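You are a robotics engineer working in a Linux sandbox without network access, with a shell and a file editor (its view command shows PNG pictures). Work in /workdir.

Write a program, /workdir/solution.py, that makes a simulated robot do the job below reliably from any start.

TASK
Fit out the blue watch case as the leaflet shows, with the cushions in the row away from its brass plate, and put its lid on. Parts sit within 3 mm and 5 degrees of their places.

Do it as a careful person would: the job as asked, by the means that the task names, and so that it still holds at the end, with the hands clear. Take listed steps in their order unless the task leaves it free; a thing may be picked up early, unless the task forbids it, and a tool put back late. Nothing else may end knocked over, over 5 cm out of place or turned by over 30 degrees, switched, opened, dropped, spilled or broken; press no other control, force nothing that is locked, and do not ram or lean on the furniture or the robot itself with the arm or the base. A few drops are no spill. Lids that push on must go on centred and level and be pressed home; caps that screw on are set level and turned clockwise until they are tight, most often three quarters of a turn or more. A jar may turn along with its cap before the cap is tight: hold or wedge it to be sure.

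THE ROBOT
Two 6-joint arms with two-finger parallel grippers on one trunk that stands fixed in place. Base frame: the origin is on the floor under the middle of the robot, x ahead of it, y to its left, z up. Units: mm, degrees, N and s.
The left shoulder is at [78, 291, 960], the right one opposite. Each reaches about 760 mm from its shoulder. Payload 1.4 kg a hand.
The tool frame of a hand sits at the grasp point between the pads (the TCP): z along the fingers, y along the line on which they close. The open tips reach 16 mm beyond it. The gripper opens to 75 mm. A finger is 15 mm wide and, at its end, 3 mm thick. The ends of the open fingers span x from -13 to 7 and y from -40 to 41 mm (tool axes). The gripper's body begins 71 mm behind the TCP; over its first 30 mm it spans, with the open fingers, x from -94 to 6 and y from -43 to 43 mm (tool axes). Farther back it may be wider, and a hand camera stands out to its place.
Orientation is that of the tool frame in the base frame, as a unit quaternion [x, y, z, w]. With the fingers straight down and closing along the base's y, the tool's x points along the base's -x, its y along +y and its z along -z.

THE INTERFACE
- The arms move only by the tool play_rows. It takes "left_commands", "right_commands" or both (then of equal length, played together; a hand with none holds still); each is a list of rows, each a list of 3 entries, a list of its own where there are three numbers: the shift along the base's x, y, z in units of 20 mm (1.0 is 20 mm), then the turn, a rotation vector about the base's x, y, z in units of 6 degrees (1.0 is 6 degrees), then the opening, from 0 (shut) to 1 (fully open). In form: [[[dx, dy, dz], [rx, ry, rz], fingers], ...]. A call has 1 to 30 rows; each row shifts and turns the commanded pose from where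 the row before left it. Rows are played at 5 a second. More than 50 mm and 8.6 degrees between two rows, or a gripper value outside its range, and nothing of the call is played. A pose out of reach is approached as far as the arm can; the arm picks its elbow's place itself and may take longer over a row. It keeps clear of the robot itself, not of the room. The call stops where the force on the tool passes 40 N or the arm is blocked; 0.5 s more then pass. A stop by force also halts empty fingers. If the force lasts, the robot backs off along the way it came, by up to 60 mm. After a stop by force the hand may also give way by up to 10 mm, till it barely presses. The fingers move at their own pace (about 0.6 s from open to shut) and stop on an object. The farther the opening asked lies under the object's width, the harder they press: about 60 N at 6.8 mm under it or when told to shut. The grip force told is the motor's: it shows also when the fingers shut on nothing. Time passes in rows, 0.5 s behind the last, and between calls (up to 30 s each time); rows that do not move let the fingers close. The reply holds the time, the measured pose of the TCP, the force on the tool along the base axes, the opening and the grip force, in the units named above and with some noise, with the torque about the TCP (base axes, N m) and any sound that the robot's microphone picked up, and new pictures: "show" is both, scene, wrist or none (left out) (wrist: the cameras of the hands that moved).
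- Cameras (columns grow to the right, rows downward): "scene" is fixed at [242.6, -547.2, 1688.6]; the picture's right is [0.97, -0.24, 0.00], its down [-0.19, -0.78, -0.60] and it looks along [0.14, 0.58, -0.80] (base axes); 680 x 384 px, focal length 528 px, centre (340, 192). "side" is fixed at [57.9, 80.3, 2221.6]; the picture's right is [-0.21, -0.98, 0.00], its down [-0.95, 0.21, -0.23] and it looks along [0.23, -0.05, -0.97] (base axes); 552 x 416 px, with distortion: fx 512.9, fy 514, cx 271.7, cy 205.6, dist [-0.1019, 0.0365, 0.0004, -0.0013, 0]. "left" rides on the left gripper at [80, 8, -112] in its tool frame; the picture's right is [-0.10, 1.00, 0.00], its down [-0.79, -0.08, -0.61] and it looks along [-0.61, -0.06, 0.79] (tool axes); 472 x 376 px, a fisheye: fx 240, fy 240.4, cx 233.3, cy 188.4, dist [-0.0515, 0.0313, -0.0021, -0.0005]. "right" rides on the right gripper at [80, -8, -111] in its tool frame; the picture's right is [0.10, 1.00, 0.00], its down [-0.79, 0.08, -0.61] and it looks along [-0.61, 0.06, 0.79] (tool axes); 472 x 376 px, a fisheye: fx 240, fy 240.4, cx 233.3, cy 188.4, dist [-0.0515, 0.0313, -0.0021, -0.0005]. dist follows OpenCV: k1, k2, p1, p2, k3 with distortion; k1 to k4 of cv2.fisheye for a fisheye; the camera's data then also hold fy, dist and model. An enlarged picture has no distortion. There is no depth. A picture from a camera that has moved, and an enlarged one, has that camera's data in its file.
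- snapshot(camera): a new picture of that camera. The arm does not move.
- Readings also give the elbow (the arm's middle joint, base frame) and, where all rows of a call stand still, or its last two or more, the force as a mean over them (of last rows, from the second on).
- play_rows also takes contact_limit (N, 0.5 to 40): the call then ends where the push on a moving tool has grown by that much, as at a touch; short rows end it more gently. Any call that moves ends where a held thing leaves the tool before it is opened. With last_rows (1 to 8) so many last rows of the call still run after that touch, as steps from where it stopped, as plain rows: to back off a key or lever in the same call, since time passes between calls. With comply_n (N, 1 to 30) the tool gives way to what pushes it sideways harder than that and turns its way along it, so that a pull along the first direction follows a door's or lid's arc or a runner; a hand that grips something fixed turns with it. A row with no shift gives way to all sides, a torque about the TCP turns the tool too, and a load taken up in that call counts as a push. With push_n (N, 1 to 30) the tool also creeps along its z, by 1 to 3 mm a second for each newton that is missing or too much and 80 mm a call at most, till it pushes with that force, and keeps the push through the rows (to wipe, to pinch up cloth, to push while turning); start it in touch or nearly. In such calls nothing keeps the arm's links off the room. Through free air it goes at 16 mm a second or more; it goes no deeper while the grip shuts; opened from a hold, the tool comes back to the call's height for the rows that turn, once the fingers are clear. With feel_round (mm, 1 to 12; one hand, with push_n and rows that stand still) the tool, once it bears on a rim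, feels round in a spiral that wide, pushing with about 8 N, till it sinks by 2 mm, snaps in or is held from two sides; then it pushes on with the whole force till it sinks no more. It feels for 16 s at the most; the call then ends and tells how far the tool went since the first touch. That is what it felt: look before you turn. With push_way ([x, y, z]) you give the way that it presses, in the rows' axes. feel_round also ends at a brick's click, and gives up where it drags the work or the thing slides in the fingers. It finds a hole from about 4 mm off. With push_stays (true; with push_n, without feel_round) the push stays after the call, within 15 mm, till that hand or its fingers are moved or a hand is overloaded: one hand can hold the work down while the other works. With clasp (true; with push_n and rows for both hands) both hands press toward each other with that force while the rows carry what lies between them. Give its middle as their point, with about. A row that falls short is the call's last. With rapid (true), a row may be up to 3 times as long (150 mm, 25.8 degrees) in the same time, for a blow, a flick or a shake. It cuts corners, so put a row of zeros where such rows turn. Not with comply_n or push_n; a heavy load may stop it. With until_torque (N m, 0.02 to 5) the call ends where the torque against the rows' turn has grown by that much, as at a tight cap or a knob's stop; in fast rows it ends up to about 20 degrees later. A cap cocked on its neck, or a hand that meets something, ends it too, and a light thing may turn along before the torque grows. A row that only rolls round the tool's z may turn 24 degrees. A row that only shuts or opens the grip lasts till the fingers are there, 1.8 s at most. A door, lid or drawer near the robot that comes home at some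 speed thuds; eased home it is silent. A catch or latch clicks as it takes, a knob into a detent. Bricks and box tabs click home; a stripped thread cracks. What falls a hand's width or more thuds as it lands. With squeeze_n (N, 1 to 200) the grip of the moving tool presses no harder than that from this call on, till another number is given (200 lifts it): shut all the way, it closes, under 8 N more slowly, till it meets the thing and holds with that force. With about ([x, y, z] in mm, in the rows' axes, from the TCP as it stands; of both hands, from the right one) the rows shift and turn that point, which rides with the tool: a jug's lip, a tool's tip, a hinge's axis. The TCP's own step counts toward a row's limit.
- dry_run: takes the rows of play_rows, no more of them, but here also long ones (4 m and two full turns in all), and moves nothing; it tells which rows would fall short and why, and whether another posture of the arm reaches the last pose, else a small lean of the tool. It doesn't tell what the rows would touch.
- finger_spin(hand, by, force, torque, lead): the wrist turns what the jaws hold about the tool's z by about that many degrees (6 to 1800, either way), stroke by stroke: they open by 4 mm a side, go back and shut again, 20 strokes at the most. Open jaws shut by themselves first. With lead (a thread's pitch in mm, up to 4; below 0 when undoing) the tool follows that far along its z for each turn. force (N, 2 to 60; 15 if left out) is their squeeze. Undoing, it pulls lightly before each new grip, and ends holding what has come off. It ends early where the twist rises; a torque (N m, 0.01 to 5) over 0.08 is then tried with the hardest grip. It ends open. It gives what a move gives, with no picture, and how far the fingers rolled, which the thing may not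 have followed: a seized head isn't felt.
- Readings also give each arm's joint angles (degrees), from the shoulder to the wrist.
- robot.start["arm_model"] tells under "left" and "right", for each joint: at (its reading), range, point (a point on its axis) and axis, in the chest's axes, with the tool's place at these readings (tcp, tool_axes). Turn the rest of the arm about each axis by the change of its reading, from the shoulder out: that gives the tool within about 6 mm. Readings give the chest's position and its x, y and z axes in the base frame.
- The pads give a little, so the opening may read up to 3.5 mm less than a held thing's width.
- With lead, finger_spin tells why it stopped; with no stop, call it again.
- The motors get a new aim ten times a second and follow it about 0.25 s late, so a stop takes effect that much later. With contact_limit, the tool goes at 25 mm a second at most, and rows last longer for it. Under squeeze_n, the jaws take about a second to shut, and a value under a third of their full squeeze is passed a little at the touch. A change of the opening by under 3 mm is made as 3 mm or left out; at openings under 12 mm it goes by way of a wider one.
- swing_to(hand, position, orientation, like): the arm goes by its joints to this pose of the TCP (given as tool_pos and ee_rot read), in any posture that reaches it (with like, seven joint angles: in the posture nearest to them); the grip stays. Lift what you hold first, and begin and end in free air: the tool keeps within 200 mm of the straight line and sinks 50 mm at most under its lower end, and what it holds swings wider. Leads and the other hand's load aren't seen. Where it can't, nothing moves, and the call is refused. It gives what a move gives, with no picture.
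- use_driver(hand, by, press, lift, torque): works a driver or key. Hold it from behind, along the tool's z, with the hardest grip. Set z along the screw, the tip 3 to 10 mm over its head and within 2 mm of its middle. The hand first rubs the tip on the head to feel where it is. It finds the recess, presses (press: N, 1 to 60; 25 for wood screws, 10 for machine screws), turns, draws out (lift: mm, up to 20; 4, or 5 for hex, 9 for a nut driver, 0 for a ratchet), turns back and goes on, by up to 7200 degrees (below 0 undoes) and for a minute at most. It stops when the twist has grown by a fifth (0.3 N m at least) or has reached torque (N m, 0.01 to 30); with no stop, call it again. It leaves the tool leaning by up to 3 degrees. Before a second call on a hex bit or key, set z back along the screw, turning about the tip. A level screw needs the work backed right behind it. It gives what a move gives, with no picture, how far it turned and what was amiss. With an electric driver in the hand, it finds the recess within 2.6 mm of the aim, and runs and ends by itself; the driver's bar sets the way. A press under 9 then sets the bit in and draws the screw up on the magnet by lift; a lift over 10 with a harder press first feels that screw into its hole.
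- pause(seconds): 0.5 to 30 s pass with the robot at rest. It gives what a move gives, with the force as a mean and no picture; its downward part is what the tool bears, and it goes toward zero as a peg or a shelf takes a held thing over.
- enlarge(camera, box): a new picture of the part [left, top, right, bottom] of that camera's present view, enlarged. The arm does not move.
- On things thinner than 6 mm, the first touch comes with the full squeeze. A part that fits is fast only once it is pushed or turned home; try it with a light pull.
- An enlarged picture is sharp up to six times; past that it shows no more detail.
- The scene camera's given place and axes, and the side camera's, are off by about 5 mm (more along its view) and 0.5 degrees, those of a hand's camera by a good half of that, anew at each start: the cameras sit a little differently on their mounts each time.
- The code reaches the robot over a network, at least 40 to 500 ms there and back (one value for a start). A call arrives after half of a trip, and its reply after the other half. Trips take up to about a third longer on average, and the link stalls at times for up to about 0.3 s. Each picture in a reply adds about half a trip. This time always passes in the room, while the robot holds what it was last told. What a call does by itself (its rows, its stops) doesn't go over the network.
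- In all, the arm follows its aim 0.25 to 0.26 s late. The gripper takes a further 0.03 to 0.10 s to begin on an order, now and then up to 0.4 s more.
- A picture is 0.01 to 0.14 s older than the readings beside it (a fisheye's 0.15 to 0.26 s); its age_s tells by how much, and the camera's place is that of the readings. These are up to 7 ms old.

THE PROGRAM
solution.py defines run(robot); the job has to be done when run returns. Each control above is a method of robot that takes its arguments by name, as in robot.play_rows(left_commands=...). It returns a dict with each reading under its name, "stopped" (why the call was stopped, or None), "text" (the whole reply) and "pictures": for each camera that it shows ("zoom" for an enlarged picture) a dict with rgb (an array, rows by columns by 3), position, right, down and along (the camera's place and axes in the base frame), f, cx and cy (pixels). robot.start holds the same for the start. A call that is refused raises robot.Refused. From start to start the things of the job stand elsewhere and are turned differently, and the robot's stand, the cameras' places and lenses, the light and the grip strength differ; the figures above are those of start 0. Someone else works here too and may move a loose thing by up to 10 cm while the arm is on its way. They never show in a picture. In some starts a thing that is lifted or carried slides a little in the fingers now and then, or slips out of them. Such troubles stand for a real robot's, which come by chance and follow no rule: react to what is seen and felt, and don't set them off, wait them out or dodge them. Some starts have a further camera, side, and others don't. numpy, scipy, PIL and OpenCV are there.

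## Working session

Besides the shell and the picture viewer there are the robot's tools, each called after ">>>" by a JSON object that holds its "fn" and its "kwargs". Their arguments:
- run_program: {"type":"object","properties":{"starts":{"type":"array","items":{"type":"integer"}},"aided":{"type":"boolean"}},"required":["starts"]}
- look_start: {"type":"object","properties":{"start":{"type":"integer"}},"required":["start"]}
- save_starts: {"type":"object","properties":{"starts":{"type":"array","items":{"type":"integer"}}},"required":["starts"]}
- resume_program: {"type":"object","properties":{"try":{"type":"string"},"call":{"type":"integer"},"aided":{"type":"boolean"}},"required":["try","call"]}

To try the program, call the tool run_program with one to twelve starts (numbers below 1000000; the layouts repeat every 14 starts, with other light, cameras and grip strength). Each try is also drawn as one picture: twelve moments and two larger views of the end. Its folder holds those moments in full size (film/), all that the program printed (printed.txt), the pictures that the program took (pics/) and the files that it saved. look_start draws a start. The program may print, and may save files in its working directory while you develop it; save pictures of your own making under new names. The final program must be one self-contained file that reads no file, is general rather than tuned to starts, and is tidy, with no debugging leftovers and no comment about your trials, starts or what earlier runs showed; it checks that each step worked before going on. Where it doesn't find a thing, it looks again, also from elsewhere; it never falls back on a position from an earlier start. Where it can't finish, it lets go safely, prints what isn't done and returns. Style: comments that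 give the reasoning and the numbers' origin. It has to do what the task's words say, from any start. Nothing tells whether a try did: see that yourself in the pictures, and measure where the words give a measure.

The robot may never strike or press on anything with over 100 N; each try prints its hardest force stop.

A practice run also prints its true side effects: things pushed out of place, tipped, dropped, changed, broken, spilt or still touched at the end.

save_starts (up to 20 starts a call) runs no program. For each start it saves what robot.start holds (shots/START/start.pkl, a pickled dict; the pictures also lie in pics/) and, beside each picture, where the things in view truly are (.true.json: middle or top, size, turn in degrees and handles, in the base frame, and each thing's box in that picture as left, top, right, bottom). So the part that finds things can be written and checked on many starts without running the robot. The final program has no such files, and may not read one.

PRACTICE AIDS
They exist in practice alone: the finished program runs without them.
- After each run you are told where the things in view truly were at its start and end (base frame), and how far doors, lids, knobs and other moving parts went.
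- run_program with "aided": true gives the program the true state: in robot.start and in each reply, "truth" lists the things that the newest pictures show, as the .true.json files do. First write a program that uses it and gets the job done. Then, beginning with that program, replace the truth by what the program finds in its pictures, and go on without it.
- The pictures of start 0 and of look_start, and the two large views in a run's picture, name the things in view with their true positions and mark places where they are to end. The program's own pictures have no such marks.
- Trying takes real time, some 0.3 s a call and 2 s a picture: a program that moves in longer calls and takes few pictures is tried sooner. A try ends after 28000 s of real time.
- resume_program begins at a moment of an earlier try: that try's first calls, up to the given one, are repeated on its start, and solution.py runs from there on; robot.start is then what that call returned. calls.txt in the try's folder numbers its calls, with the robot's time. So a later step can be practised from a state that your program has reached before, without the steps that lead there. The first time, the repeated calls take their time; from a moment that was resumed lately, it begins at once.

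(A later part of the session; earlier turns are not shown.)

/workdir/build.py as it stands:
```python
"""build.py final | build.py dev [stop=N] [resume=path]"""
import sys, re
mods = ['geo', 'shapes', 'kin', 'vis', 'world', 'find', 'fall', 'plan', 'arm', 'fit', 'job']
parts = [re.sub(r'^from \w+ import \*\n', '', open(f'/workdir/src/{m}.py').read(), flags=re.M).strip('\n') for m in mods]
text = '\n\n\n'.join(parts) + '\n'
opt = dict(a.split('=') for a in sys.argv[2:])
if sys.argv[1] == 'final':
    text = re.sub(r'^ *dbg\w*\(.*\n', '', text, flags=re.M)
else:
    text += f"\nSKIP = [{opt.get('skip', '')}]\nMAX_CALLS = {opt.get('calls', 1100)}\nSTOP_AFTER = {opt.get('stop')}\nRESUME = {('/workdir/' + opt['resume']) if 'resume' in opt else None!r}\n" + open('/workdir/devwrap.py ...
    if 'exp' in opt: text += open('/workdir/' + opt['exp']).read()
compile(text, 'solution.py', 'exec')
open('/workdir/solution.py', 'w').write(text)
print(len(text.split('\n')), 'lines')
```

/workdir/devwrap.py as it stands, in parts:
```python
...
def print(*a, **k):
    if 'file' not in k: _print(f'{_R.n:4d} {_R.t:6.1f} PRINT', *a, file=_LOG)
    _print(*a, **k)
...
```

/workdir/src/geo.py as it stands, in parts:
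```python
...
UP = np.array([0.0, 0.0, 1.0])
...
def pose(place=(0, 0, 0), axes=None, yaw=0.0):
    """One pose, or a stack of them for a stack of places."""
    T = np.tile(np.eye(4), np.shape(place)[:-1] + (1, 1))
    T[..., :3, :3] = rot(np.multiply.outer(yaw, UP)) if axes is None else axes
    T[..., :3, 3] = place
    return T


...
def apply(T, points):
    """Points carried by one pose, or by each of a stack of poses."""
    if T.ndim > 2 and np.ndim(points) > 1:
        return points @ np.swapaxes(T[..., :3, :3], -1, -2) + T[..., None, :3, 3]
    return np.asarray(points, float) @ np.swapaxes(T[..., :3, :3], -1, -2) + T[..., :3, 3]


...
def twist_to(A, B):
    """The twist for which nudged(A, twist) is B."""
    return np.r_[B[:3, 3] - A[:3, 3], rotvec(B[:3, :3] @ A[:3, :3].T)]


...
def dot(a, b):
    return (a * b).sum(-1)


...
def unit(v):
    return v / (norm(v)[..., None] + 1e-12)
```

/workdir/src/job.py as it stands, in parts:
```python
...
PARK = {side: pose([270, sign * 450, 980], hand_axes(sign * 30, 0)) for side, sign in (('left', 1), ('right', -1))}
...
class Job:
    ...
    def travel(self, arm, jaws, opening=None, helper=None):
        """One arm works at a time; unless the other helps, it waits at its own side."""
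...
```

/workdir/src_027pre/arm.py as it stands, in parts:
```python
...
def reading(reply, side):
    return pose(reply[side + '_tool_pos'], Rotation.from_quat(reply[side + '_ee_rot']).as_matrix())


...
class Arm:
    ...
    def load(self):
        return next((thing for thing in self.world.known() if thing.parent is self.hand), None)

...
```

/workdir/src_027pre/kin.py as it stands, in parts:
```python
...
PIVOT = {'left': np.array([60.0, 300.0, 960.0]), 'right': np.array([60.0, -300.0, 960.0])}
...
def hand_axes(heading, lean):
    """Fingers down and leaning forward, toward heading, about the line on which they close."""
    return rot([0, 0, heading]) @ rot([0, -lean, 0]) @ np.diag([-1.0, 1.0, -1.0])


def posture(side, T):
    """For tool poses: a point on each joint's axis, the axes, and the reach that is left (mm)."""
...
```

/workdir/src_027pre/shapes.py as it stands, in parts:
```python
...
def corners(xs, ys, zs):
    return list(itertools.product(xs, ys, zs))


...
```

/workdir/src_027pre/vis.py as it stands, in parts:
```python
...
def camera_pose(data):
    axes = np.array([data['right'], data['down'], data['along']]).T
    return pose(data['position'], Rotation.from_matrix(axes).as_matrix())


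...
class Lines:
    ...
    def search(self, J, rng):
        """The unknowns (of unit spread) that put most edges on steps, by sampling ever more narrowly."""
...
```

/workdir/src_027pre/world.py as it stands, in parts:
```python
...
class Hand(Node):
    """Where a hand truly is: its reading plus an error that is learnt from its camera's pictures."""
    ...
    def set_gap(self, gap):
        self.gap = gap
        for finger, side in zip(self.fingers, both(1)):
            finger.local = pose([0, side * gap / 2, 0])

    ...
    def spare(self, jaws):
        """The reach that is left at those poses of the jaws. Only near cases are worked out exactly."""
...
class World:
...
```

```bash
cd /workdir && cat devwrap.py; cat exp6b.py; python3 - <<'E'
import pickle,glob
for f in sorted(glob.glob('runs/*/calls.pkl')):
    try: C=pickle.load(open(f,'rb'))
    except Exception as e: continue
    n=0
    for c in C:
        r=c[3] if len(c)>3 else None
        if isinstance(r,dict) and 'body' in str(r.get('text','')):
            n+=1
            if n<=2: print(f,c[0],c[1],r['stopped'],r['text'][:420].replace('\n',' | '))
    if n: print(f,'count',n)
E
```

```text
# ---- development only
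import pickle, time, os, sys, traceback, glob
np.set_printoptions(precision=1, suppress=True, linewidth=200)
_LOG = open('dbg.txt', 'a', buffering=1)
class _Robot:
    def __init__(s, robot, n=0):
        s.r, s.n, s.start, s.Refused, s.t = robot, n, robot.start, robot.Refused, robot.start.get('t', 0); s.calls = []; s.last = robot.start
    def __getattr__(s, name):
        if name.startswith('__'): raise AttributeError(name)
        def call(**kw):
            s.n += 1
            if s.n > MAX_CALLS: dbg('PRINT too many calls'); raise SystemExit
            r = getattr(s.r, name)(**kw)
            s.t = r.get('t', s.t)
            if name != 'snapshot': s.last = r
            s.calls.append((s.n, name, kw, {k: v for k, v in r.items() if k != 'pictures'}))
            if r.get('stopped'): dbg('STOPPED', r['stopped'])
            for line in r.get('text', '').split('\n'):
                if 'sound' in line.lower() or 'heard' in line.lower(): dbg('SOUND', line)
            return r
        return call
    def __reduce__(s): return (_get_robot, ())
def _get_robot(): return _R
def dbg(*a):
    print(f'{_R.n:4d} {_R.t:6.1f}', *[round(float(x), 2) if isinstance(x, (float, np.floating)) else tuple(round(float(y), 2) for y in x) if isinstance(x, tuple) else x for x in a], file=_LOG)
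def dbg_error(e):
    if not isinstance(e, Trouble): dbg('PRINT ERROR', traceback.format_exc()); _print('UNEXPECTED', repr(e))
def dbg_force(arm):
    return np.array(_R.last.get(arm.side + '_mean force', _R.last[arm.side + '_ft_force']))
_print = print
def print(*a, **k):
    if 'file' not in k: _print(f'{_R.n:4d} {_R.t:6.1f} PRINT', *a, file=_LOG)
    _print(*a, **k)
_held = [None]
def dbg_held(arm, picture=None):
    if not arm: return
    if picture is None: _held[0] = arm.load.local
    else: dbg('  held', twist_to(_held[0], arm.load.local), arm.world.match(picture, [arm.load]), 'gap', arm.hand.gap)
def dbg_step(f, stage, tag='step'):
    h = f.in_case(f.foot)[:, 2]; T = inv(f.case.T) @ f.thing.T
    e = (apply(T, f.foot) - apply(f.target(*stage), f.foot)); o = np.argsort(apply(f.goal, f.foot) @ f.low)
    dbg('    ' + tag, tuple(stage), 'h', round(h.min(), 1), round(h.max(), 1), 'R', round(f.arm.resistance(f.free), 1), np.round(f.arm.felt - f.free, 2).tolist(), 'low', e[o[-1], :2], 'high', e[o[0], :2])
def dbg_refit(thing, better, share, count, new_share, new_count, old):
    if better or thing.parent is None or not isinstance(thing.parent, Hand): dbg('refit', 'TAKEN' if better else 'no', thing.kind, thing.sightings, (share, count), (new_share, new_count), twist_to(old, thing.local))
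def dbg_move(m):
    dbg('=== MOVE', m.thing.kind, m.hand.kind, 'lean', round(np.degrees(np.arccos(-m.local[2, 2]))), 'seat', m.seat, 'cost', m.cost, 'from', m.thing.T[:3, 3], 'to', m.goal[:3, 3], 'wall', round(time.time() - _T0))
def dbg_look(job, arm):
    W, pic = job.world, job.picture
    im = cv2.resize(pic.rgb[..., ::-1].astype(np.uint8), None, fx=2, fy=2, interpolation=cv2.INTER_CUBIC)
    B = W.bodies(pic.hand); L = Lines(pic, B, B[:-1])
    if len(L.uv):
        L.scan(3); pl, w = L.nearest(np.zeros(len(L.uv)), 1.5)
        for uv, p, ww in zip(L.uv, pl, w):
            c = (0, 255, 0) if ww > 0.25 and abs(p) < 0.6 else (0, 255, 255) if ww > 0.25 and abs(p) < 1.2 else (0, 0, 255)
            cv2.circle(im, tuple(np.rint(((uv + .5) * 2 - .5) * 16).astype(int)), 14, c, -1, cv2.LINE_AA, 4)
    cv2.imwrite(f'o{_R.n:04d}.jpg', im, [1, 88])
def dbg_checkpoint(job, tag=''):
    keep = job.__dict__.pop('picture', None), job.__dict__.pop('colours', None)
    shapes = [(n, n.shape) for n in job.world.nodes + [f for h in job.world.hands for f in h.fingers + [h.palm]]]
    for n, _ in shapes: n.shape = None
    with open(f'ck{_R.n:04d}.pkl', 'wb') as f: _Pickler(f).dump(job)
    for n, s in shapes: n.shape = s
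    job.picture, job.colours = keep
    pickle.dump(_R.calls, open('calls.pkl', 'wb'))
    dbg('checkpoint', tag)
    if len(job.seated) or 0 in SKIP and job.move:
        for k in SKIP: 
            job.seated[k] = Move(0, None, Node('cushion'), 0, None, k); job.seated[k].thing = Node('none')
    if STOP_AFTER is not None and len(job.seated) >= STOP_AFTER: raise SystemExit
_sits = Job.sits
Job.sits = lambda s, m, *a: True if m.thing.kind == 'none' else _sits(s, m, *a)
class _Pickler(pickle.Pickler):
    def persistent_id(s, o):
        if isinstance(o, type) and globals().get(o.__name__) is o and o.__module__ == Job.__module__: return o.__name__
        if isinstance(o, _Robot): return '_R'
class _Unpickler(pickle.Unpickler):
    def persistent_load(s, name): return globals()[name]
def run(robot):
    global _R, _T0
    _R, _T0 = _Robot(robot), time.time()
    pickle.dump(dict(robot.start, pictures={k: v for k, v in robot.start['pictures'].items() if k in ('left', 'right')}), open('start.pkl', 'wb'))
    try:
        if RESUME:
            _R.n = int(RESUME[-8:-4]); job = _Unpickler(open(RESUME, 'rb')).load()
            for n in job.world.nodes + [f for h in job.world.hands for f in h.fingers + [h.palm]]: n.shape = SHAPES.get(n.kind)
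        else:
            job = Job(_R)
        job.run()
    except SystemExit:
        pass
    except BaseException:
        dbg(traceback.format_exc()); print(traceback.format_exc()[-600:])
    dbg('END wall', round(time.time() - _T0))
    pickle.dump(_R.calls, open('calls.pkl', 'wb'))

# ---- experiment: let parts fall part of the way through a carry, to practise the recovery
_follow = Arm.follow
_state = {}
def _dropping_follow(arm, jaws, pace):
    thing = arm.load
    if 'rng' not in _state:
        _state['rng'] = np.random.default_rng(int(abs(_R.start['left_tool_pos'][0] * 10 + _R.start['right_tool_pos'][1] * 1000))); _state['n'] = {}
        _state['at'] = {k: _state['rng'].choice(v) for k, v in DROPS.items()}
    if thing and pace == FAST and thing.kind in DROPS and not getattr(thing, 'carried', 0):
        thing.carried = 1; n = _state['n'][thing.kind] = _state['n'].get(thing.kind, -1) + 1
        if n == _state['at'][thing.kind]:
            k = int(_state['rng'].integers(1, len(jaws)))
            _follow(arm, jaws[:k + 1], pace); dbg('PRINT dev drop', thing.kind, k, thing.T[:3, 3])
            arm.set_fingers(max(arm.hand.gap + 12, 18)); _R.pause(seconds=1.0); arm.rise(45); arm.set_fingers(0)
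            raise Trouble('dev drop')
    _follow(arm, jaws, pace)
Arm.follow = _dropping_follow
DROPS = {'cushion': [0, 1, 2, 3], 'roll': [0, 1, 2], 'pad': [0, 9], 'coffer': [0, 9], 'lid': [0, 9]}
runs/020_start0/calls.pkl 666 play_rows None t: 1155.2 | left_tool_pos: [285.4, -145.7, 789.6] | left_ee_rot: [-0.062, 0.983, -0.015, 0.171] | left_ft_force: [-1.4, 2.2, 0.2] | left_torque: [-0.04, -0.03, 0.02] | left_finger_gap: 71.0 | left_gripper_force: 0.0 | left_joint angles: [64.3, 54.5, 0.0, 67.5, 48.6, 107.4, 70.2] | left_elbow: [162.0, 88.0, 1113.0] | left hand out of reach, approached as far as the arm can: row 3 (row 3: the arm would meet the robot's body; short by 7.
runs/020_start0/calls.pkl count 1
runs/025_start9/calls.pkl 243 play_rows None t: 460.9 | left_tool_pos: [301.1, -138.2, 822.6] | left_ee_rot: [0.579, 0.619, 0.339, 0.408] | left_ft_force: [-0.6, -1.8, -0.3] | left_torque: [-0.01, 0.0, 0.0] | left_finger_gap: 54.3 | left_gripper_force: 22.4 | left_joint angles: [79.1, 56.1, 0.0, 81.6, 15.3, 150.6, -23.1] | left_elbow: [105.0, 65.0, 1107.1] | left hand out of reach, approached as far as the arm can: row 20 (row 20: the arm would meet the robot's body; short by 6.
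runs/025_start9/calls.pkl 244 play_rows None t: 461.9 | left_tool_pos: [301.4, -137.9, 822.1] | left_ee_rot: [0.579, 0.619, 0.339, 0.408] | left_ft_force: [-0.4, 0.5, 0.6] | left_torque: [0.0, 0.01, 0.01] | left_finger_gap: 54.3 | left_gripper_force: 22.8 | left_joint angles: [79.0, 56.2, 0.0, 81.6, 15.3, 150.6, -23.0] | left_elbow: [105.9, 64.9, 1106.8] | left hand out of reach, approached as far as the arm can: row 2 (row 2: the arm would meet the robot's body; short by 5.0 mm
runs/025_start9/calls.pkl count 2
runs/028_start304/calls.pkl 524 play_rows None t: 864.6 | left_tool_pos: [274.2, 456.3, 979.9] | left_ee_rot: [-0.292, 0.956, 0.005, 0.008] | left_ft_force: [0.8, -0.1, -0.9] | left_torque: [-0.01, 0.02, 0.03] | left_finger_gap: 75.0 | left_gripper_force: 0.0 | left_joint angles: [-35.7, 7.1, 0.0, 97.0, 74.9, 90.3, -1.7] | left_elbow: [103.1, 331.0, 1222.1] | right_tool_pos: [320.8, -111.2, 858.5] | right_ee_rot: [0.035, 0.908, 0.017, 0.417] | right_ft_force: [0.6, -1.4, -0.5] | right_t
runs/028_start304/calls.pkl 529 play_rows None t: 871.4 | left_tool_pos: [274.2, 456.4, 979.9] | left_ee_rot: [-0.292, 0.956, 0.005, 0.008] | left_ft_force: [0.6, 0.0, -1.3] | left_torque: [0.01, 0.02, 0.02] | left_finger_gap: 75.0 | left_gripper_force: 0.0 | left_joint angles: [-35.7, 7.1, 0.0, 96.9, 74.9, 90.3, -1.7] | left_elbow: [103.1, 331.0, 1222.1] | right_tool_pos: [316.5, -102.1, 867.4] | right_ee_rot: [0.021, 0.898, 0.024, 0.439] | right_ft_force: [-0.3, 0.5, 0.3] | right_torq
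runs/028_start304/calls.pkl count 15
runs/028_start308/calls.pkl 699 play_rows None t: 1115.7 | left_tool_pos: [284.3, -145.8, 789.6] | left_ee_rot: [-0.065, 0.984, -0.012, 0.165] | left_ft_force: [0.6, -1.6, 0.7] | left_torque: [-0.01, 0.02, -0.01] | left_finger_gap: 71.3 | left_gripper_force: 0.0 | left_joint angles: [64.3, 55.1, 0.0, 66.4, 49.9, 107.0, 70.6] | left_elbow: [163.1, 87.0, 1110.9] | left hand out of reach, approached as far as the arm can: row 3 (row 3: the arm would meet the robot's body; short by 4.
runs/028_start308/calls.pkl 700 play_rows None t: 1116.5 | left_tool_pos: [284.8, -145.4, 789.3] | left_ee_rot: [-0.065, 0.984, -0.012, 0.165] | left_ft_force: [-0.2, 1.6, 0.1] | left_torque: [0.01, -0.02, 0.03] | left_finger_gap: 71.3 | left_gripper_force: 0.0 | left_joint angles: [64.2, 55.1, 0.0, 66.4, 49.9, 107.0, 70.5] | left_elbow: [163.1, 87.0, 1110.9] | left hand out of reach, approached as far as the arm can: row 1 (row 1: the arm would meet the robot's body; short by 3.0
runs/028_start308/calls.pkl count 2
runs/028_start309/calls.pkl 626 play_rows None t: 1035.1 | left_tool_pos: [264.8, 448.0, 984.5] | left_ee_rot: [-0.241, 0.97, -0.022, -0.011] | left_ft_force: [0.0, -0.1, 0.4] | left_torque: [0.0, 0.01, 0.05] | left_finger_gap: 62.4 | left_gripper_force: 0.0 | left_joint angles: [-35.7, 7.1, 0.0, 96.5, 78.6, 88.1, -7.9] | left_elbow: [103.2, 331.1, 1221.9] | right_tool_pos: [322.0, -35.4, 847.7] | right_ee_rot: [0.141, 0.909, -0.035, 0.391] | right_ft_force: [0.1, -0.6, 0.9] | right_tor
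runs/028_start309/calls.pkl 630 play_rows None t: 1040.8 | left_tool_pos: [264.7, 448.1, 984.5] | left_ee_rot: [-0.241, 0.97, -0.022, -0.011] | left_ft_force: [0.5, -0.1, -1.1] | left_torque: [0.01, -0.03, 0.03] | left_finger_gap: 62.4 | left_gripper_force: 0.0 | left_joint angles: [-35.7, 7.1, 0.0, 96.4, 78.6, 88.1, -7.9] | left_elbow: [103.2, 331.1, 1221.9] | right_tool_pos: [318.2, -35.6, 855.9] | right_ee_rot: [0.122, 0.904, -0.041, 0.407] | right_ft_force: [0.6, -1.2, 0.5] | right_
runs/028_start309/calls.pkl count 11
```

```bash
cd /workdir && python3 - <<'E'
import pickle,glob
for f,n in (('runs/028_start304/calls.pkl',(524,529)),('runs/028_start309/calls.pkl',(626,)),('runs/028_start308/calls.pkl',(699,)),('runs/025_start9/calls.pkl',(243,))):
    for c in pickle.load(open(f,'rb')):
        if c[0] in n: print(f,c[0],c[3]['text'][-700:].replace('\n',' | '),'\n')
E
grep -l dry_run exp*.py t*.py s*.py; sed -n 1,40p exp1.py
```

```text
runs/028_start304/calls.pkl 524 eft_joint angles: [-35.7, 7.1, 0.0, 97.0, 74.9, 90.3, -1.7] | left_elbow: [103.1, 331.0, 1222.1] | right_tool_pos: [320.8, -111.2, 858.5] | right_ee_rot: [0.035, 0.908, 0.017, 0.417] | right_ft_force: [0.6, -1.4, -0.5] | right_torque: [-0.02, 0.04, 0.01] | right_finger_gap: 54.5 | right_gripper_force: 16.1 | right_joint angles: [48.5, -2.1, 0.0, 146.7, -2.3, 124.5, 40.8] | right_elbow: [67.0, -292.3, 1224.0] | right hand out of reach, approached as far as the arm can: row 17 (row 17: the arm would meet the robot's body; short by 9.0 mm and 3.0 degrees) | right joints allow a turn about the tool's z of: [80.0, -170.0] | chest position: [0.2, 0.1, 960.1] | chest axes: [[1.0, 0.0, 0.0], [0.0, 1.0, 0.0], [0.0, 0.0, 1.0]] 

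runs/028_start304/calls.pkl 529 .0 | left_joint angles: [-35.7, 7.1, 0.0, 96.9, 74.9, 90.3, -1.7] | left_elbow: [103.1, 331.0, 1222.1] | right_tool_pos: [316.5, -102.1, 867.4] | right_ee_rot: [0.021, 0.898, 0.024, 0.439] | right_ft_force: [-0.3, 0.5, 0.3] | right_torque: [0.02, 0.02, 0.0] | right_finger_gap: 54.5 | right_gripper_force: 16.8 | right_joint angles: [51.4, -3.4, 0.0, 147.3, -3.6, 127.0, 40.4] | right_elbow: [63.0, -295.9, 1224.0] | right hand out of reach, approached as far as the arm can: row 3 (row 3: the arm would meet the robot's body; short by 13.0 mm and 2.0 degrees) | right joints allow a turn about the tool's z of: [80.0, -170.0] | chest position: [0.2, 0.1, 960.1] | chest axes: [[1.0, 0.0, 0.0], [0.0, 1.0, 0.0], [0.0, 0.0, 1.0]] 

runs/028_start309/calls.pkl 626 left_joint angles: [-35.7, 7.1, 0.0, 96.5, 78.6, 88.1, -7.9] | left_elbow: [103.2, 331.1, 1221.9] | right_tool_pos: [322.0, -35.4, 847.7] | right_ee_rot: [0.141, 0.909, -0.035, 0.391] | right_ft_force: [0.1, -0.6, 0.9] | right_torque: [0.02, 0.01, 0.0] | right_finger_gap: 54.2 | right_gripper_force: 15.5 | right_joint angles: [58.4, 18.6, 0.0, 120.3, 23.6, 133.4, 69.0] | right_elbow: [115.1, -211.0, 1210.2] | right hand out of reach, approached as far as the arm can: row 19 (row 19: the arm would meet the robot's body; short by 5.0 mm and 3.0 degrees) | right joints allow a turn about the tool's z of: [40.0, -200.0] | chest position: [-0.0, 0.0, 959.9] | chest axes: [[1.0, 0.0, 0.0], [0.0, 1.0, 0.0], [0.0, 0.0, 1.0]] 

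runs/028_start308/calls.pkl 699 e: 0.0 | left_joint angles: [64.3, 55.1, 0.0, 66.4, 49.9, 107.0, 70.6] | left_elbow: [163.1, 87.0, 1110.9] | left hand out of reach, approached as far as the arm can: row 3 (row 3: the arm would meet the robot's body; short by 4.0 mm and 0.0 degrees) | right_tool_pos: [266.4, -444.0, 980.6] | right_ee_rot: [0.27, 0.963, -0.008, -0.011] | right_ft_force: [-0.3, -0.4, -0.2] | right_torque: [0.01, 0.02, 0.01] | right_finger_gap: 62.2 | right_gripper_force: 0.0 | right_joint angles: [-33.6, 5.9, 0.0, 98.4, 76.6, 91.3, -2.3] | right_elbow: [99.0, -326.0, 1222.9] | left joints allow a turn about the tool's z of: [0.0, -40.0] | chest position: [0.1, 0.2, 960.1] | chest axes: [[1.0, 0.0, 0.0], [0.0, 1.0, 0.0], [0.0, 0.0, 1.0]] 

runs/025_start9/calls.pkl 243 e: 22.4 | left_joint angles: [79.1, 56.1, 0.0, 81.6, 15.3, 150.6, -23.1] | left_elbow: [105.0, 65.0, 1107.1] | left hand out of reach, approached as far as the arm can: row 20 (row 20: the arm would meet the robot's body; short by 6.0 mm and 0.0 degrees) | right_tool_pos: [279.1, -448.6, 986.2] | right_ee_rot: [0.219, 0.975, 0.01, 0.02] | right_ft_force: [0.1, 0.1, -0.4] | right_torque: [0.0, 0.02, -0.01] | right_finger_gap: 25.5 | right_gripper_force: 0.1 | right_joint angles: [-33.9, 6.3, 0.0, 96.3, 75.7, 88.1, -8.5] | right_elbow: [101.1, -326.9, 1222.2] | left joints allow a turn about the tool's z of: [0.0, -20.0] | chest position: [0.1, 0.0, 959.9] | chest axes: [[1.0, 0.0, 0.0], [0.0, 1.0, 0.0], [0.0, 0.0, 1.0]] 


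import pickle
def run(robot):
    hands=[Hand(s,reading(robot.start,s),camera_pose(robot.start['pictures'][s])) for s in PIVOT]
    for h in hands: h.set_gap(75)
    W=World(hands,[]); arm=Arm(robot,W,hands[0]); L=[]
    P=pose([500,130,870],hand_axes(-10,20))
    arm.go(pose([400,200,950],hand_axes(-10,10)),FAST); arm.go(P,FAST); arm.settle()
    def rows(tag,steps,**kw):
        r=robot.play_rows(left_commands=[[list(np.array(s[:3])/20),list(np.array((list(s)+[0,0,0])[3:6])/6),1.0] for s in steps],**kw)
        L.append((tag,np.sum([(list(s)+[0,0,0])[:6] for s in steps],0),reading(r,'left'),r['left_joint angles'],r['left_ft_force'],r['t'],r['chest position']))
    def pause(tag):
        r=robot.pause(seconds=0.5); L.append((tag,np.zeros(6),reading(r,'left'),r['left_joint angles'],r['left_ft_force'],r['t'],r['chest position']))
    Z=[0,0,0]
    rows('0',[Z])
    for i in range(30): rows('z1',[[0,0,-1]])
    for k in range(2):
      for n in (1,4,12):
        rows('up',[[0,0,15]]*2+[Z]*2)
        for i in range(3): rows(f'z10/{n}',[[0,0,-10/n]]*n+[Z]); pause('p')
    for i in range(12): rows('x1',[[1,0,0]])
    for i in range(12): rows('x-1',[[-1,0,0]])
    for i in range(8): rows('y1',[[0,1,0]])
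    for i in range(8): rows('y-1',[[0,-1,0]])
    pickle.dump(L,open('log.pkl','wb'))
```

View /workdir/start0/pics/000_side.png

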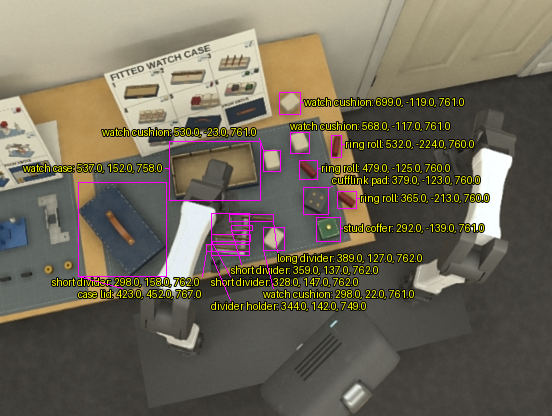

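```bash
cd /workdir && cat > exp7.py <<'E'

# ---- experiment: which poses near the trunk does dry_run refuse, and why
def run(robot):
    hands=[Hand(s,reading(robot.start,s),camera_pose(robot.start['pictures'][s])) for s in PIVOT]
    for h in hands: h.set_gap(75)
    W=World(hands,[]); arms=[Arm(robot,W,h) for h in hands]; L=[]
    for a in arms: a.travel(PARK[a.side],None)
    rng=np.random.default_rng(1); t0=time.time()
    for a in arms:
        sign=1 if a.side=='left' else -1; got=[]
        a.follow=lambda jaws,pace: got.append(np.array(jaws))
        n=0
        while n<450 and time.time()-t0<1500:
            p=np.array([rng.uniform(240,420),sign*rng.uniform(-250,330),rng.choice([rng.uniform(770,800),rng.uniform(800,960)])])
            d=p-PIVOT[a.side]; g=pose(p,hand_axes(np.degrees(np.arctan2(d[1],d[0]))+rng.uniform(-115,115),rng.uniform(-15,67)))
            if a.hand.spare(g[None])[0]<3: continue
            n+=1
            try: a.travel(g,None)
            except Trouble: pass
            path=np.concatenate([[a.hand.read],got[-1][1:]])
            steps=[twist_to(x,y) for x,y in zip(path,path[1:])]
            rows=[[(s[:3]/20).tolist(),(s[3:]/6).tolist(),1.0] for s in steps]
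            try: r=robot.dry_run(**{a.side+'_commands':rows}); r={k:v for k,v in r.items() if k!='pictures'}
            except Exception as e: r={'text':'EXC '+repr(e)}
            L.append((a.side,path,r))
    pickle.dump(L,open('log.pkl','wb'))
E
python3 build.py dev exp=exp7.py
```

```text
2311 lines
```

>>> {"fn": "run_program", "kwargs": {"starts": [0]}}

```text
start 0: the program ran to its end; ended at 202 s after 902 calls; force stops 0; side effects: none; picture: runs/029_start0/film.png
truly, at the start (base frame, mm): watch case middle [537.0, 152.0, 758.0], turned -92.0 degrees; long divider middle [389.0, 127.0, 762.0], turned -108.0 degrees; short divider middle [359.0, 137.0, 762.0], turned -108.0 degrees; short divider middle [328.0, 147.0, 762.0], turned -108.0 degrees; short divider middle [298.0, 158.0, 762.0], turned -108.0 degrees; watch cushion middle [699.0, -119.0, 761.0], turned 28.0 degrees; watch cushion middle [298.0, 22.0, 761.0], turned 45.0 degrees; watch cushion middle [530.0, -23.0, 761.0], turned -89.0 degrees; watch cushion middle [568.0, -117.0, 761.0], turned -81.0 degrees; ring roll middle [479.0, -125.0, 760.0], turned -59.0 degrees; ring roll middle [365.0, -213.0, 760.0], turned 131.0 degrees; ring roll middle [532.0, -224.0, 760.0], turned 67.0 degrees; cufflink pad middle [379.0, -123.0, 760.0], turned -129.0 degrees; stud coffer middle [292.0, -139.0, 761.0], turned -87.0 degrees; case lid middle [423.0, 452.0, 767.0], turned -151.0 degrees; divider holder middle [344.0, 142.0, 749.0], turned -108.0 degrees
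truly, at the end (base frame, mm): watch case middle [537.0, 152.0, 758.0], turned -92.0 degrees; long divider middle [389.0, 127.0, 762.0], turned -108.0 degrees; short divider middle [359.0, 137.0, 762.0], turned -108.0 degrees; short divider middle [328.0, 147.0, 762.0], turned -108.0 degrees; short divider middle [298.0, 158.0, 762.0], turned -108.0 degrees; watch cushion middle [699.0, -119.0, 761.0], turned 28.0 degrees; watch cushion middle [298.0, 22.0, 761.0], turned 45.0 degrees; watch cushion middle [530.0, -23.0, 761.0], turned -89.0 degrees; watch cushion middle [568.0, -117.0, 761.0], turned -81.0 degrees; ring roll middle [479.0, -125.0, 760.0], turned -59.0 degrees; ring roll middle [365.0, -213.0, 760.0], turned 131.0 degrees; ring roll middle [532.0, -224.0, 760.0], turned 67.0 degrees; cufflink pad middle [379.0, -123.0, 760.0], turned -129.0 degrees; stud coffer middle [292.0, -139.0, 761.0], turned -87.0 degrees; case lid middle [423.0, 452.0, 767.0], turned -151.0 degrees; thumb nut middle [350.0, 625.0, 747.0], turned -90.0 degrees
```

```bash
cd /workdir && python3 - <<'E'
import pickle,re,collections
L=pickle.load(open('runs/029_start0/log.pkl','rb'))
print(len(L))
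c=collections.Counter()
for s,p,r in L:
    c[(s,re.sub(r'-?[\d.]+','#',r['text'])[:330])]+=1
for k,v in c.most_common(14): print(v,k)
print([r for s,p,r in L if 'body' in r['text']][:3])
E
```

```text
900
427 ('right', 'every row is in reach')
425 ('left', 'every row is in reach')
15 ('left', "left hand would fall short: row # (row #: the arm would meet the robot's body; short by # mm and # degrees; no clear posture reaches the last pose from here; it does with the tool turned by [#, #, #] degrees about the base axes)")
5 ('right', "right hand would fall short: row # (row #: the arm would meet the robot's body; short by # mm and # degrees; no clear posture reaches the last pose from here; it does with the tool turned by [#, #, #] degrees about the base axes)")
3 ('right', "right hand would fall short: row #, # (row #: the arm would meet the robot's body; short by # mm and # degrees; no clear posture reaches the last pose from here; it does with the tool turned by [#, #, #] degrees about the base axes)")
3 ('right', "right hand would fall short: row #, #, #, #, #, #, #, #, #, #, # (row #: the arm would meet the robot's body; short by # mm and # degrees; no clear posture reaches the last pose from here; it does with the tool turned by [#, #, #] degrees about the base axes)")
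2 ('left', "left hand would fall short: row #, # (row #: the arm would meet the robot's body; short by # mm and # degrees; no clear posture reaches the last pose from here; it does with the tool turned by [#, #, #] degrees about the base axes)")
2 ('left', "left hand would fall short: row #, #, #, # (row #: the arm would meet the robot's body; short by # mm and # degrees; no clear posture reaches the last pose from here; it does with the tool turned by [#, #, #] degrees about the base axes)")
2 ('right', "right hand would fall short: row #, #, #, #, # (row #: the arm would meet the robot's body; short by # mm and # degrees; no clear posture reaches the last pose from here; it does with the tool turned by [#, #, #] degrees about the base axes)")
2 ('right', "right hand would fall short: row #, #, # (row #: the arm would meet the robot's body; short by # mm and # degrees; no clear posture reaches the last pose from here; it does with the tool turned by [#, #, #] degrees about the base axes)")
2 ('right', "right hand would fall short: row #, #, #, #, #, # (row #: the arm would meet the robot's body; short by # mm and # degrees; no clear posture reaches the last pose from here; it does with the tool turned by [#, #, #] degrees about the base axes)")
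1 ('left', "left hand would fall short: row #, #, #, #, #, #, # (row #: the arm would meet the robot's body; short by # mm and # degrees; another posture of the arm reaches the last pose)")
1 ('left', "left hand would fall short: row #, #, #, #, #, # (row #: the arm would meet the robot's body; short by # mm and # degrees; no clear posture reaches the last pose from here; it does with the tool turned by [#, #, #] degrees about the base axes)")
1 ('left', "left hand would fall short: row #, # (row #: the arm would meet the robot's body; short by # mm and # degrees; another posture of the arm reaches the last pose)")
[{'stopped': None, 'text': "left hand would fall short: row 21 (row 21: the arm would meet the robot's body; short by 20.0 mm and 0.0 degrees; no clear posture reaches the last pose from here; it does with the tool turned by [-12.0, 8.0, -6.0] degrees about the base axes)", 'left hand would fall short': "row 21 (row 21: the arm would meet the robot's body; short by 20.0 mm and 0.0 degrees; no clear posture reaches the last pose from here; it does with the tool turned by [-12.0, 8.0, -6.0] degrees about the base axes)"}, {'stopped': None, 'text': "left hand would fall short: row 21 (row 21: the arm would meet the robot's body; short by 31.0 mm and 0.0 degrees; no clear posture reaches the last pose from here; it does with the tool turned by [7.0, 13.0, 0.0] degrees about the base axes)", 'left hand would fall short': "row 21 (row 21: the arm would meet the robot's body; short by 31.0 mm and 0.0 degrees; no clear posture reaches the last pose from here; it does with the tool turned by [7.0, 13.0, 0.0] degrees about the base axes)"}, {'stopped': None, 'text': "left hand would fall short: row 21 (row 21: the arm would meet the robot's body; short by 12.0 mm and 0.0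 degrees; no clear posture reaches the last pose from here; it does with the tool turned by [-11.0, 9.0, -4.0] degrees about the base axes)", 'left hand would fall short': "row 21 (row 21: the arm would meet the robot's body; short by 12.0 mm and 0.0 degrees; no clear posture reaches the last pose from here; it does with the tool turned by [-11.0, 9.0, -4.0] degrees about the base axes)"}]
```

```bash
cd /workdir && cat > /tmp/b1.py <<'E'
import sys; sys.path.insert(0,'/workdir/src')
import pickle,re
from kin import *
np.set_printoptions(precision=0,suppress=True,linewidth=220)
L=pickle.load(open('/workdir/runs/029_start0/log.pkl','rb'))
free=[];bad=[]
for s,p,r in L:
    t=r['text']
    if 'every' in t: free+=[(s,T) for T in p[1:]]; continue
    k=int(re.search(r'row (\d+)',t).group(1)); why=re.search(r'\(row \d+: ([^;]*); short by ([\d.]+)',t)
    free+=[(s,T) for T in p[1:k]]
    if 'body' in t: bad.append((s,p[k],float(why.group(2)),k))
    else: print(s,t[:150])
pickle.dump((free,bad),open('/tmp/body.pkl','wb'))
def row(s,T):
    pts,ax,sp=posture(s,T); m=np.array([1,1 if s=='right' else -1,1])
    z=T[:3,2]; out=unit((pts[4]-PIVOT[s])*[1,1,0]); j1=np.degrees(np.arctan2(out[1]*m[1],out[0]))
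    yaw=np.degrees(np.arcsin(dot(z,np.cross(UP,out))))*m[1]
    return f"{s:5s} tcp {T[:3,3]*m} wrist {pts[4]*m} kn {pts[3]*m} el {pts[2]*m} j1 {j1:.0f} yaw {yaw:.0f} z {z*m*100} spare {sp:.0f}"
for s,T,sh,k in sorted(bad,key=lambda b:(posture(b[0],b[1])[0][4]*[1,1 if b[0]=='right' else -1,1])[1]): print(row(s,T),'short',sh,k)
E
python3 /tmp/b1.py
```

```text
right tcp [ 261. -331.  905.] wrist [ 233. -302. 1072.] kn [ 203. -302. 1139.] el [ -44. -299. 1193.] j1 -1 yaw -12 z [ 40. -21. -89.] spare 63 short 13.0 10
right tcp [ 255. -317.  870.] wrist [ 255. -300. 1041.] kn [ 237. -300. 1113.] el [   5. -300. 1213.] j1 0 yaw -9 z [ 25. -16. -96.] spare 64 short 5.0 10
right tcp [ 280. -317.  909.] wrist [ 229. -296. 1072.] kn [ 190. -297. 1135.] el [ -57. -303. 1186.] j1 1 yaw -8 z [ 53. -13. -84.] spare 55 short 7.0 10
left  tcp [ 248. -341.  872.] wrist [ 245. -286. 1035.] kn [ 227. -288. 1106.] el [  -2. -305. 1211.] j1 4 yaw -25 z [ 25. -40. -88.] spare 56 short 22.0 9
right tcp [ 256. -276.  865.] wrist [ 252. -264. 1037.] kn [ 233. -268. 1108.] el [   8. -310. 1214.] j1 11 yaw -7 z [ 28.  -6. -96.] spare 61 short 12.0 11
right tcp [ 231. -357.  838.] wrist [ 222. -261.  980.] kn [ 225. -260. 1054.] el [  42. -304. 1221.] j1 14 yaw -48 z [ 15. -73. -66.] spare 34 short 9.0 17
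right tcp [ 243. -280.  882.] wrist [ 242. -246. 1050.] kn [ 228. -250. 1123.] el [   1. -318. 1211.] j1 17 yaw -17 z [ 26. -22. -94.] spare 68 short 17.0 9
left  tcp [ 301. -214.  776.] wrist [ 246. -197.  938.] kn [ 218. -212. 1005.] el [ 106. -274. 1222.] j1 29 yaw -24 z [ 54. -17. -83.] spare 27 short 41.0 21
left  tcp [ 306. -174.  837.] wrist [ 223. -165.  986.] kn [ 189. -193. 1046.] el [  49. -309. 1222.] j1 40 yaw -26 z [ 69.   0. -72.] spare 29 short 13.0 15
left  tcp [272. -82. 871.] wrist [ 187. -158. 1000.] kn [ 147. -203. 1042.] el [  23. -341. 1213.] j1 48 yaw -5 z [ 62.  55. -56.] spare 6 short 11.0 19
right tcp [ 239. -234.  841.] wrist [ 207. -149.  987.] kn [ 220. -137. 1059.] el [  86. -273. 1223.] j1 46 yaw -43 z [ 37. -61. -70.] spare 73 short 7.0 16
right tcp [ 257. -145.  779.] wrist [ 252. -148.  951.] kn [ 236. -161. 1022.] el [ 113. -258. 1220.] j1 38 yaw -3 z [ 25.  13. -96.] spare 60 short 6.0 21
left  tcp [ 253. -188.  773.] wrist [ 210. -145.  933.] kn [ 210. -145. 1007.] el [ 113. -245. 1218.] j1 46 yaw -36 z [ 41. -41. -81.] spare 51 short 52.0 21
left  tcp [ 320. -159.  838.] wrist [ 230. -135.  982.] kn [ 201. -164. 1044.] el [  74. -287. 1224.] j1 44 yaw -35 z [ 72. -10. -68.] spare 47 short 30.0 15
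left  tcp [ 302. -123.  778.] wrist [ 276. -126.  948.] kn [ 257. -142. 1018.] el [ 133. -242. 1214.] j1 39 yaw -12 z [ 40.   4. -92.] spare 79 short 10.0 21
right tcp [ 317. -130.  835.] wrist [242. -91. 984.] kn [ 228. -107. 1055.] el [ 103. -251. 1220.] j1 49 yaw -41 z [ 64. -27. -72.] spare 91 short 7.0 18
left  tcp [242. -96. 786.] wrist [222. -82. 957.] kn [ 221.  -83. 1031.] el [ 117. -223. 1213.] j1 53 yaw -23 z [ 32. -23. -92.] spare 89 short 10.0 21
left  tcp [249. -61. 779.] wrist [226. -80. 949.] kn [ 207. -104. 1016.] el [ 114. -228. 1215.] j1 53 yaw -6 z [ 33.  26. -91.] spare 74 short 23.0 21
left  tcp [296. -84. 799.] wrist [243. -68. 962.] kn [ 232.  -81. 1034.] el [ 121. -222. 1212.] j1 52 yaw -31 z [ 53. -17. -83.] spare 101 short 20.0 21
left  tcp [302. -77. 840.] wrist [208. -66. 984.] kn [ 188.  -99. 1047.] el [  90. -252. 1221.] j1 58 yaw -37 z [ 73.   3. -68.] spare 76 short 32.0 14
right tcp [289. -36. 834.] wrist [216. -63. 987.] kn [ 191. -100. 1046.] el [  92. -252. 1221.] j1 57 yaw -21 z [ 61.  27. -75.] spare 76 short 17.0 17
right tcp [ 313. -121.  843.] wrist [238. -62. 986.] kn [ 230.  -73. 1058.] el [ 112. -231. 1216.] j1 53 yaw -46 z [ 65. -33. -68.] spare 102 short 4.0 14
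left  tcp [256. -46. 831.] wrist [186. -55. 988.] kn [ 172.  -82. 1055.] el [  85. -251. 1222.] j1 63 yaw -31 z [ 63.   8. -78.] spare 83 short 10.0 20
right tcp [ 292. -105.  842.] wrist [217. -51. 987.] kn [ 213.  -57. 1060.] el [ 107. -226. 1215.] j1 58 yaw -46 z [ 65. -33. -69.] spare 101 short 15.0 16
right tcp [308. -75. 837.] wrist [232. -39. 986.] kn [ 222.  -54. 1058.] el [ 113. -220. 1213.] j1 57 yaw -42 z [ 66. -22. -72.] spare 114 short 16.0 17
left  tcp [277. -33. 785.] wrist [254. -30. 955.] kn [ 245.  -42. 1027.] el [ 137. -192. 1199.] j1 54 yaw -20 z [ 38.  -5. -92.] spare 131 short 12.0 21
right tcp [318. -82. 839.] wrist [242. -29. 984.] kn [ 236.  -37. 1058.] el [ 123. -206. 1207.] j1 56 yaw -46 z [ 65. -33. -69.] spare 102 short 18.0 16
left  tcp [282. -72. 835.] wrist [215. -29. 988.] kn [ 214.  -31. 1062.] el [ 113. -208. 1210.] j1 60 yaw -42 z [ 59. -31. -74.] spare 114 short 11.0 18
left  tcp [244. -17. 791.] wrist [216. -12. 960.] kn [ 217.  -10. 1034.] el [ 125. -180. 1197.] j1 62 yaw 5 z [  -9.    2. -100.] spare 27 short 15.0 21
left  tcp [313. -51. 831.] wrist [237. -10. 980.] kn [ 235.  -13. 1054.] el [ 128. -189. 1200.] j1 59 yaw -45 z [ 62. -34. -71.] spare 97 short 27.0 20
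right tcp [284. -25. 796.] wrist [243.  -9. 963.] kn [ 239.  -16. 1036.] el [ 135. -182. 1195.] j1 58 yaw -29 z [ 46. -18. -87.] spare 122 short 14.0 21
left  tcp [246.   2. 785.] wrist [228.  -3. 956.] kn [ 219.  -20. 1027.] el [ 127. -182. 1197.] j1 60 yaw -15 z [ 35.  10. -93.] spare 134 short 7.0 21
left  tcp [284.  -0. 837.] wrist [197.   2. 985.] kn [ 183.  -28. 1052.] el [ 102. -206. 1211.] j1 66 yaw -38 z [ 70.   6. -71.] spare 122 short 32.0 16
left  tcp [242.  -4. 785.] wrist [194.   9. 950.] kn [ 194.    8. 1024.] el [ 119. -165. 1191.] j1 67 yaw -2 z [   3.   -1. -100.] spare 58 short 34.0 21
left  tcp [242.  37. 776.] wrist [202.  12. 941.] kn [ 188.  -18. 1008.] el [ 118. -172. 1195.] j1 66 yaw -16 z [ 43.  27. -86.] spare 121 short 38.0 21
right tcp [244.  79. 831.] wrist [198.  26. 988.] kn [ 180.  -16. 1047.] el [ 104. -195. 1207.] j1 67 yaw -11 z [ 41.  47. -78.] spare 107 short 16.0 20
left  tcp [290.  84. 832.] wrist [206.  31. 973.] kn [ 185.  -17. 1024.] el [ 112. -183. 1201.] j1 66 yaw -24 z [ 63.  43. -64.] spare 106 short 20.0 18
right tcp [303.  -2. 874.] wrist [ 194.   36. 1002.] kn [ 190.   25. 1075.] el [ 108. -179. 1200.] j1 68 yaw -56 z [ 80. -22. -55.] spare 72 short 7.0 18
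left  tcp [260. -27. 815.] wrist [225.  39. 970.] kn [ 228.   46. 1043.] el [ 135. -146. 1177.] j1 64 yaw -9 z [  9. -17. -98.] spare 109 short 12.0 21
right tcp [254.   5. 832.] wrist [183.  41. 984.] kn [ 184.   43. 1058.] el [ 111. -159. 1190.] j1 70 yaw -13 z [ 20. -10. -97.] spare 87 short 27.0 20
left  tcp [272.  45. 791.] wrist [240.  57. 959.] kn [ 238.   54. 1033.] el [ 142. -137. 1168.] j1 63 yaw -26 z [ 42. -16. -89.] spare 102 short 14.0 21
right tcp [290.  64. 791.] wrist [240.  64. 956.] kn [ 232.   47. 1028.] el [ 140. -139. 1170.] j1 64 yaw -28 z [ 52.  -1. -85.] spare 97 short 25.0 21
left  tcp [268.  90. 783.] wrist [226.  66. 948.] kn [ 213.   37. 1014.] el [ 132. -141. 1174.] j1 66 yaw -18 z [ 45.  25. -86.] spare 87 short 31.0 21
right tcp [298.  72. 831.] wrist [227.  78. 988.] kn [ 219.   60. 1059.] el [ 129. -144. 1177.] j1 66 yaw -37 z [ 63.  -5. -77.] spare 78 short 17.0 20
right tcp [246.  50. 833.] wrist [177.  83. 987.] kn [ 179.   90. 1061.] el [ 112. -128. 1170.] j1 73 yaw -41 z [ 61. -25. -75.] spare 46 short 20.0 19
left  tcp [241.  83. 796.] wrist [215.  98. 965.] kn [ 214.   97. 1039.] el [ 133. -113. 1153.] j1 69 yaw 5 z [  -7.    4. -100.] spare 55 short 16.0 21
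right tcp [247. 128. 772.] wrist [202. 103. 937.] kn [ 192.   74. 1004.] el [ 125. -115. 1157.] j1 71 yaw -21 z [ 47.  25. -85.] spare 43 short 45.0 21
right tcp [266. 102. 789.] wrist [239. 120. 958.] kn [ 241.  125. 1032.] el [ 149.  -91. 1124.] j1 67 yaw -25 z [ 36. -23. -90.] spare 51 short 13.0 21
```

```bash
cd /workdir && cat > /tmp/b2.py <<'E'
import sys; sys.path.insert(0,'/workdir/src')
import pickle,re
from plan import *
np.set_printoptions(precision=0,suppress=True,linewidth=220)
free,bad=pickle.load(open('/tmp/body.pkl','rb'))
cam=np.array(corners((62, 80, 98), (-26, -9, 9, 26), (-94, -112, -130)))
im=np.full((800,1600,3),255,np.uint8)
def dot_(p,c,r):
    cv2.circle(im,(int((p[0]-50)*2.5),int((1100-p[2])*2.2)),r,c,-1)
    cv2.circle(im,(800+int((p[0]-50)*2.5),int(400-p[1])),r,c,-1)
for s,T in free:
    p=apply(T,np.array([80,0,-112.])); dot_(p,(0,160,0),1)
for s,T,sh,k in bad:
    p=apply(T,np.array([80,0,-112.])); dot_(p,(0,0,255),4); print(s,p,sh)
cv2.imwrite('v/body1.png',im)
E
python3 /tmp/b2.py
```

```text
left [173.  46. 847.] 20.0
left [158. -29. 837.] 31.0
left [161.  18. 857.] 12.0
left [184. 161. 858.] 30.0
left [136.  29. 860.] 7.0
left [178. 175. 823.] 41.0
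left [185. 136. 849.] 10.0
left [170. 175. 867.] 11.0
left [333.  32. 894.] 15.0
left [158.  21. 866.] 11.0
left [152.  30. 862.] 32.0
left [316.  24. 900.] 34.0
left [135.  30. 831.] 38.0
left [160.  96. 817.] 52.0
left [287.  77. 940.] 12.0
left [158. -87. 855.] 14.0
left [124.  63. 868.] 10.0
left [146.  29. 858.] 10.0
left [155. 135. 847.] 23.0
left [194. -14. 854.] 27.0
left [170. 108. 861.] 32.0
left [149. 275. 940.] 22.0
left [318. -38. 901.] 16.0
left [180.  -2. 843.] 20.0
left [172. 191. 863.] 13.0
right [ 184. -229.  854.] 9.0
right [170. -98. 864.] 17.0
right [301. -20. 959.] 27.0
right [ 160. -194.  864.] 6.0
right [120.  95. 865.] 20.0
right [ 145. -137.  867.] 7.0
right [188. -86. 860.] 7.0
right [165. 168. 855.] 13.0
right [165.  83. 867.] 17.0
right [ 145. -297.  970.] 13.0
right [157. -21. 868.] 16.0
right [163.  65. 845.] 25.0
right [187. -44. 861.] 18.0
right [181. -93. 867.] 4.0
right [168.  23. 869.] 7.0
right [ 148. -269.  950.] 12.0
right [176. -47. 863.] 16.0
right [ 152. -282.  955.] 5.0
right [ 153. -303.  961.] 7.0
right [168.  20. 854.] 14.0
right [135.  68. 825.] 45.0
right [162. -66. 864.] 15.0
right [ 137. -250.  964.] 17.0
```

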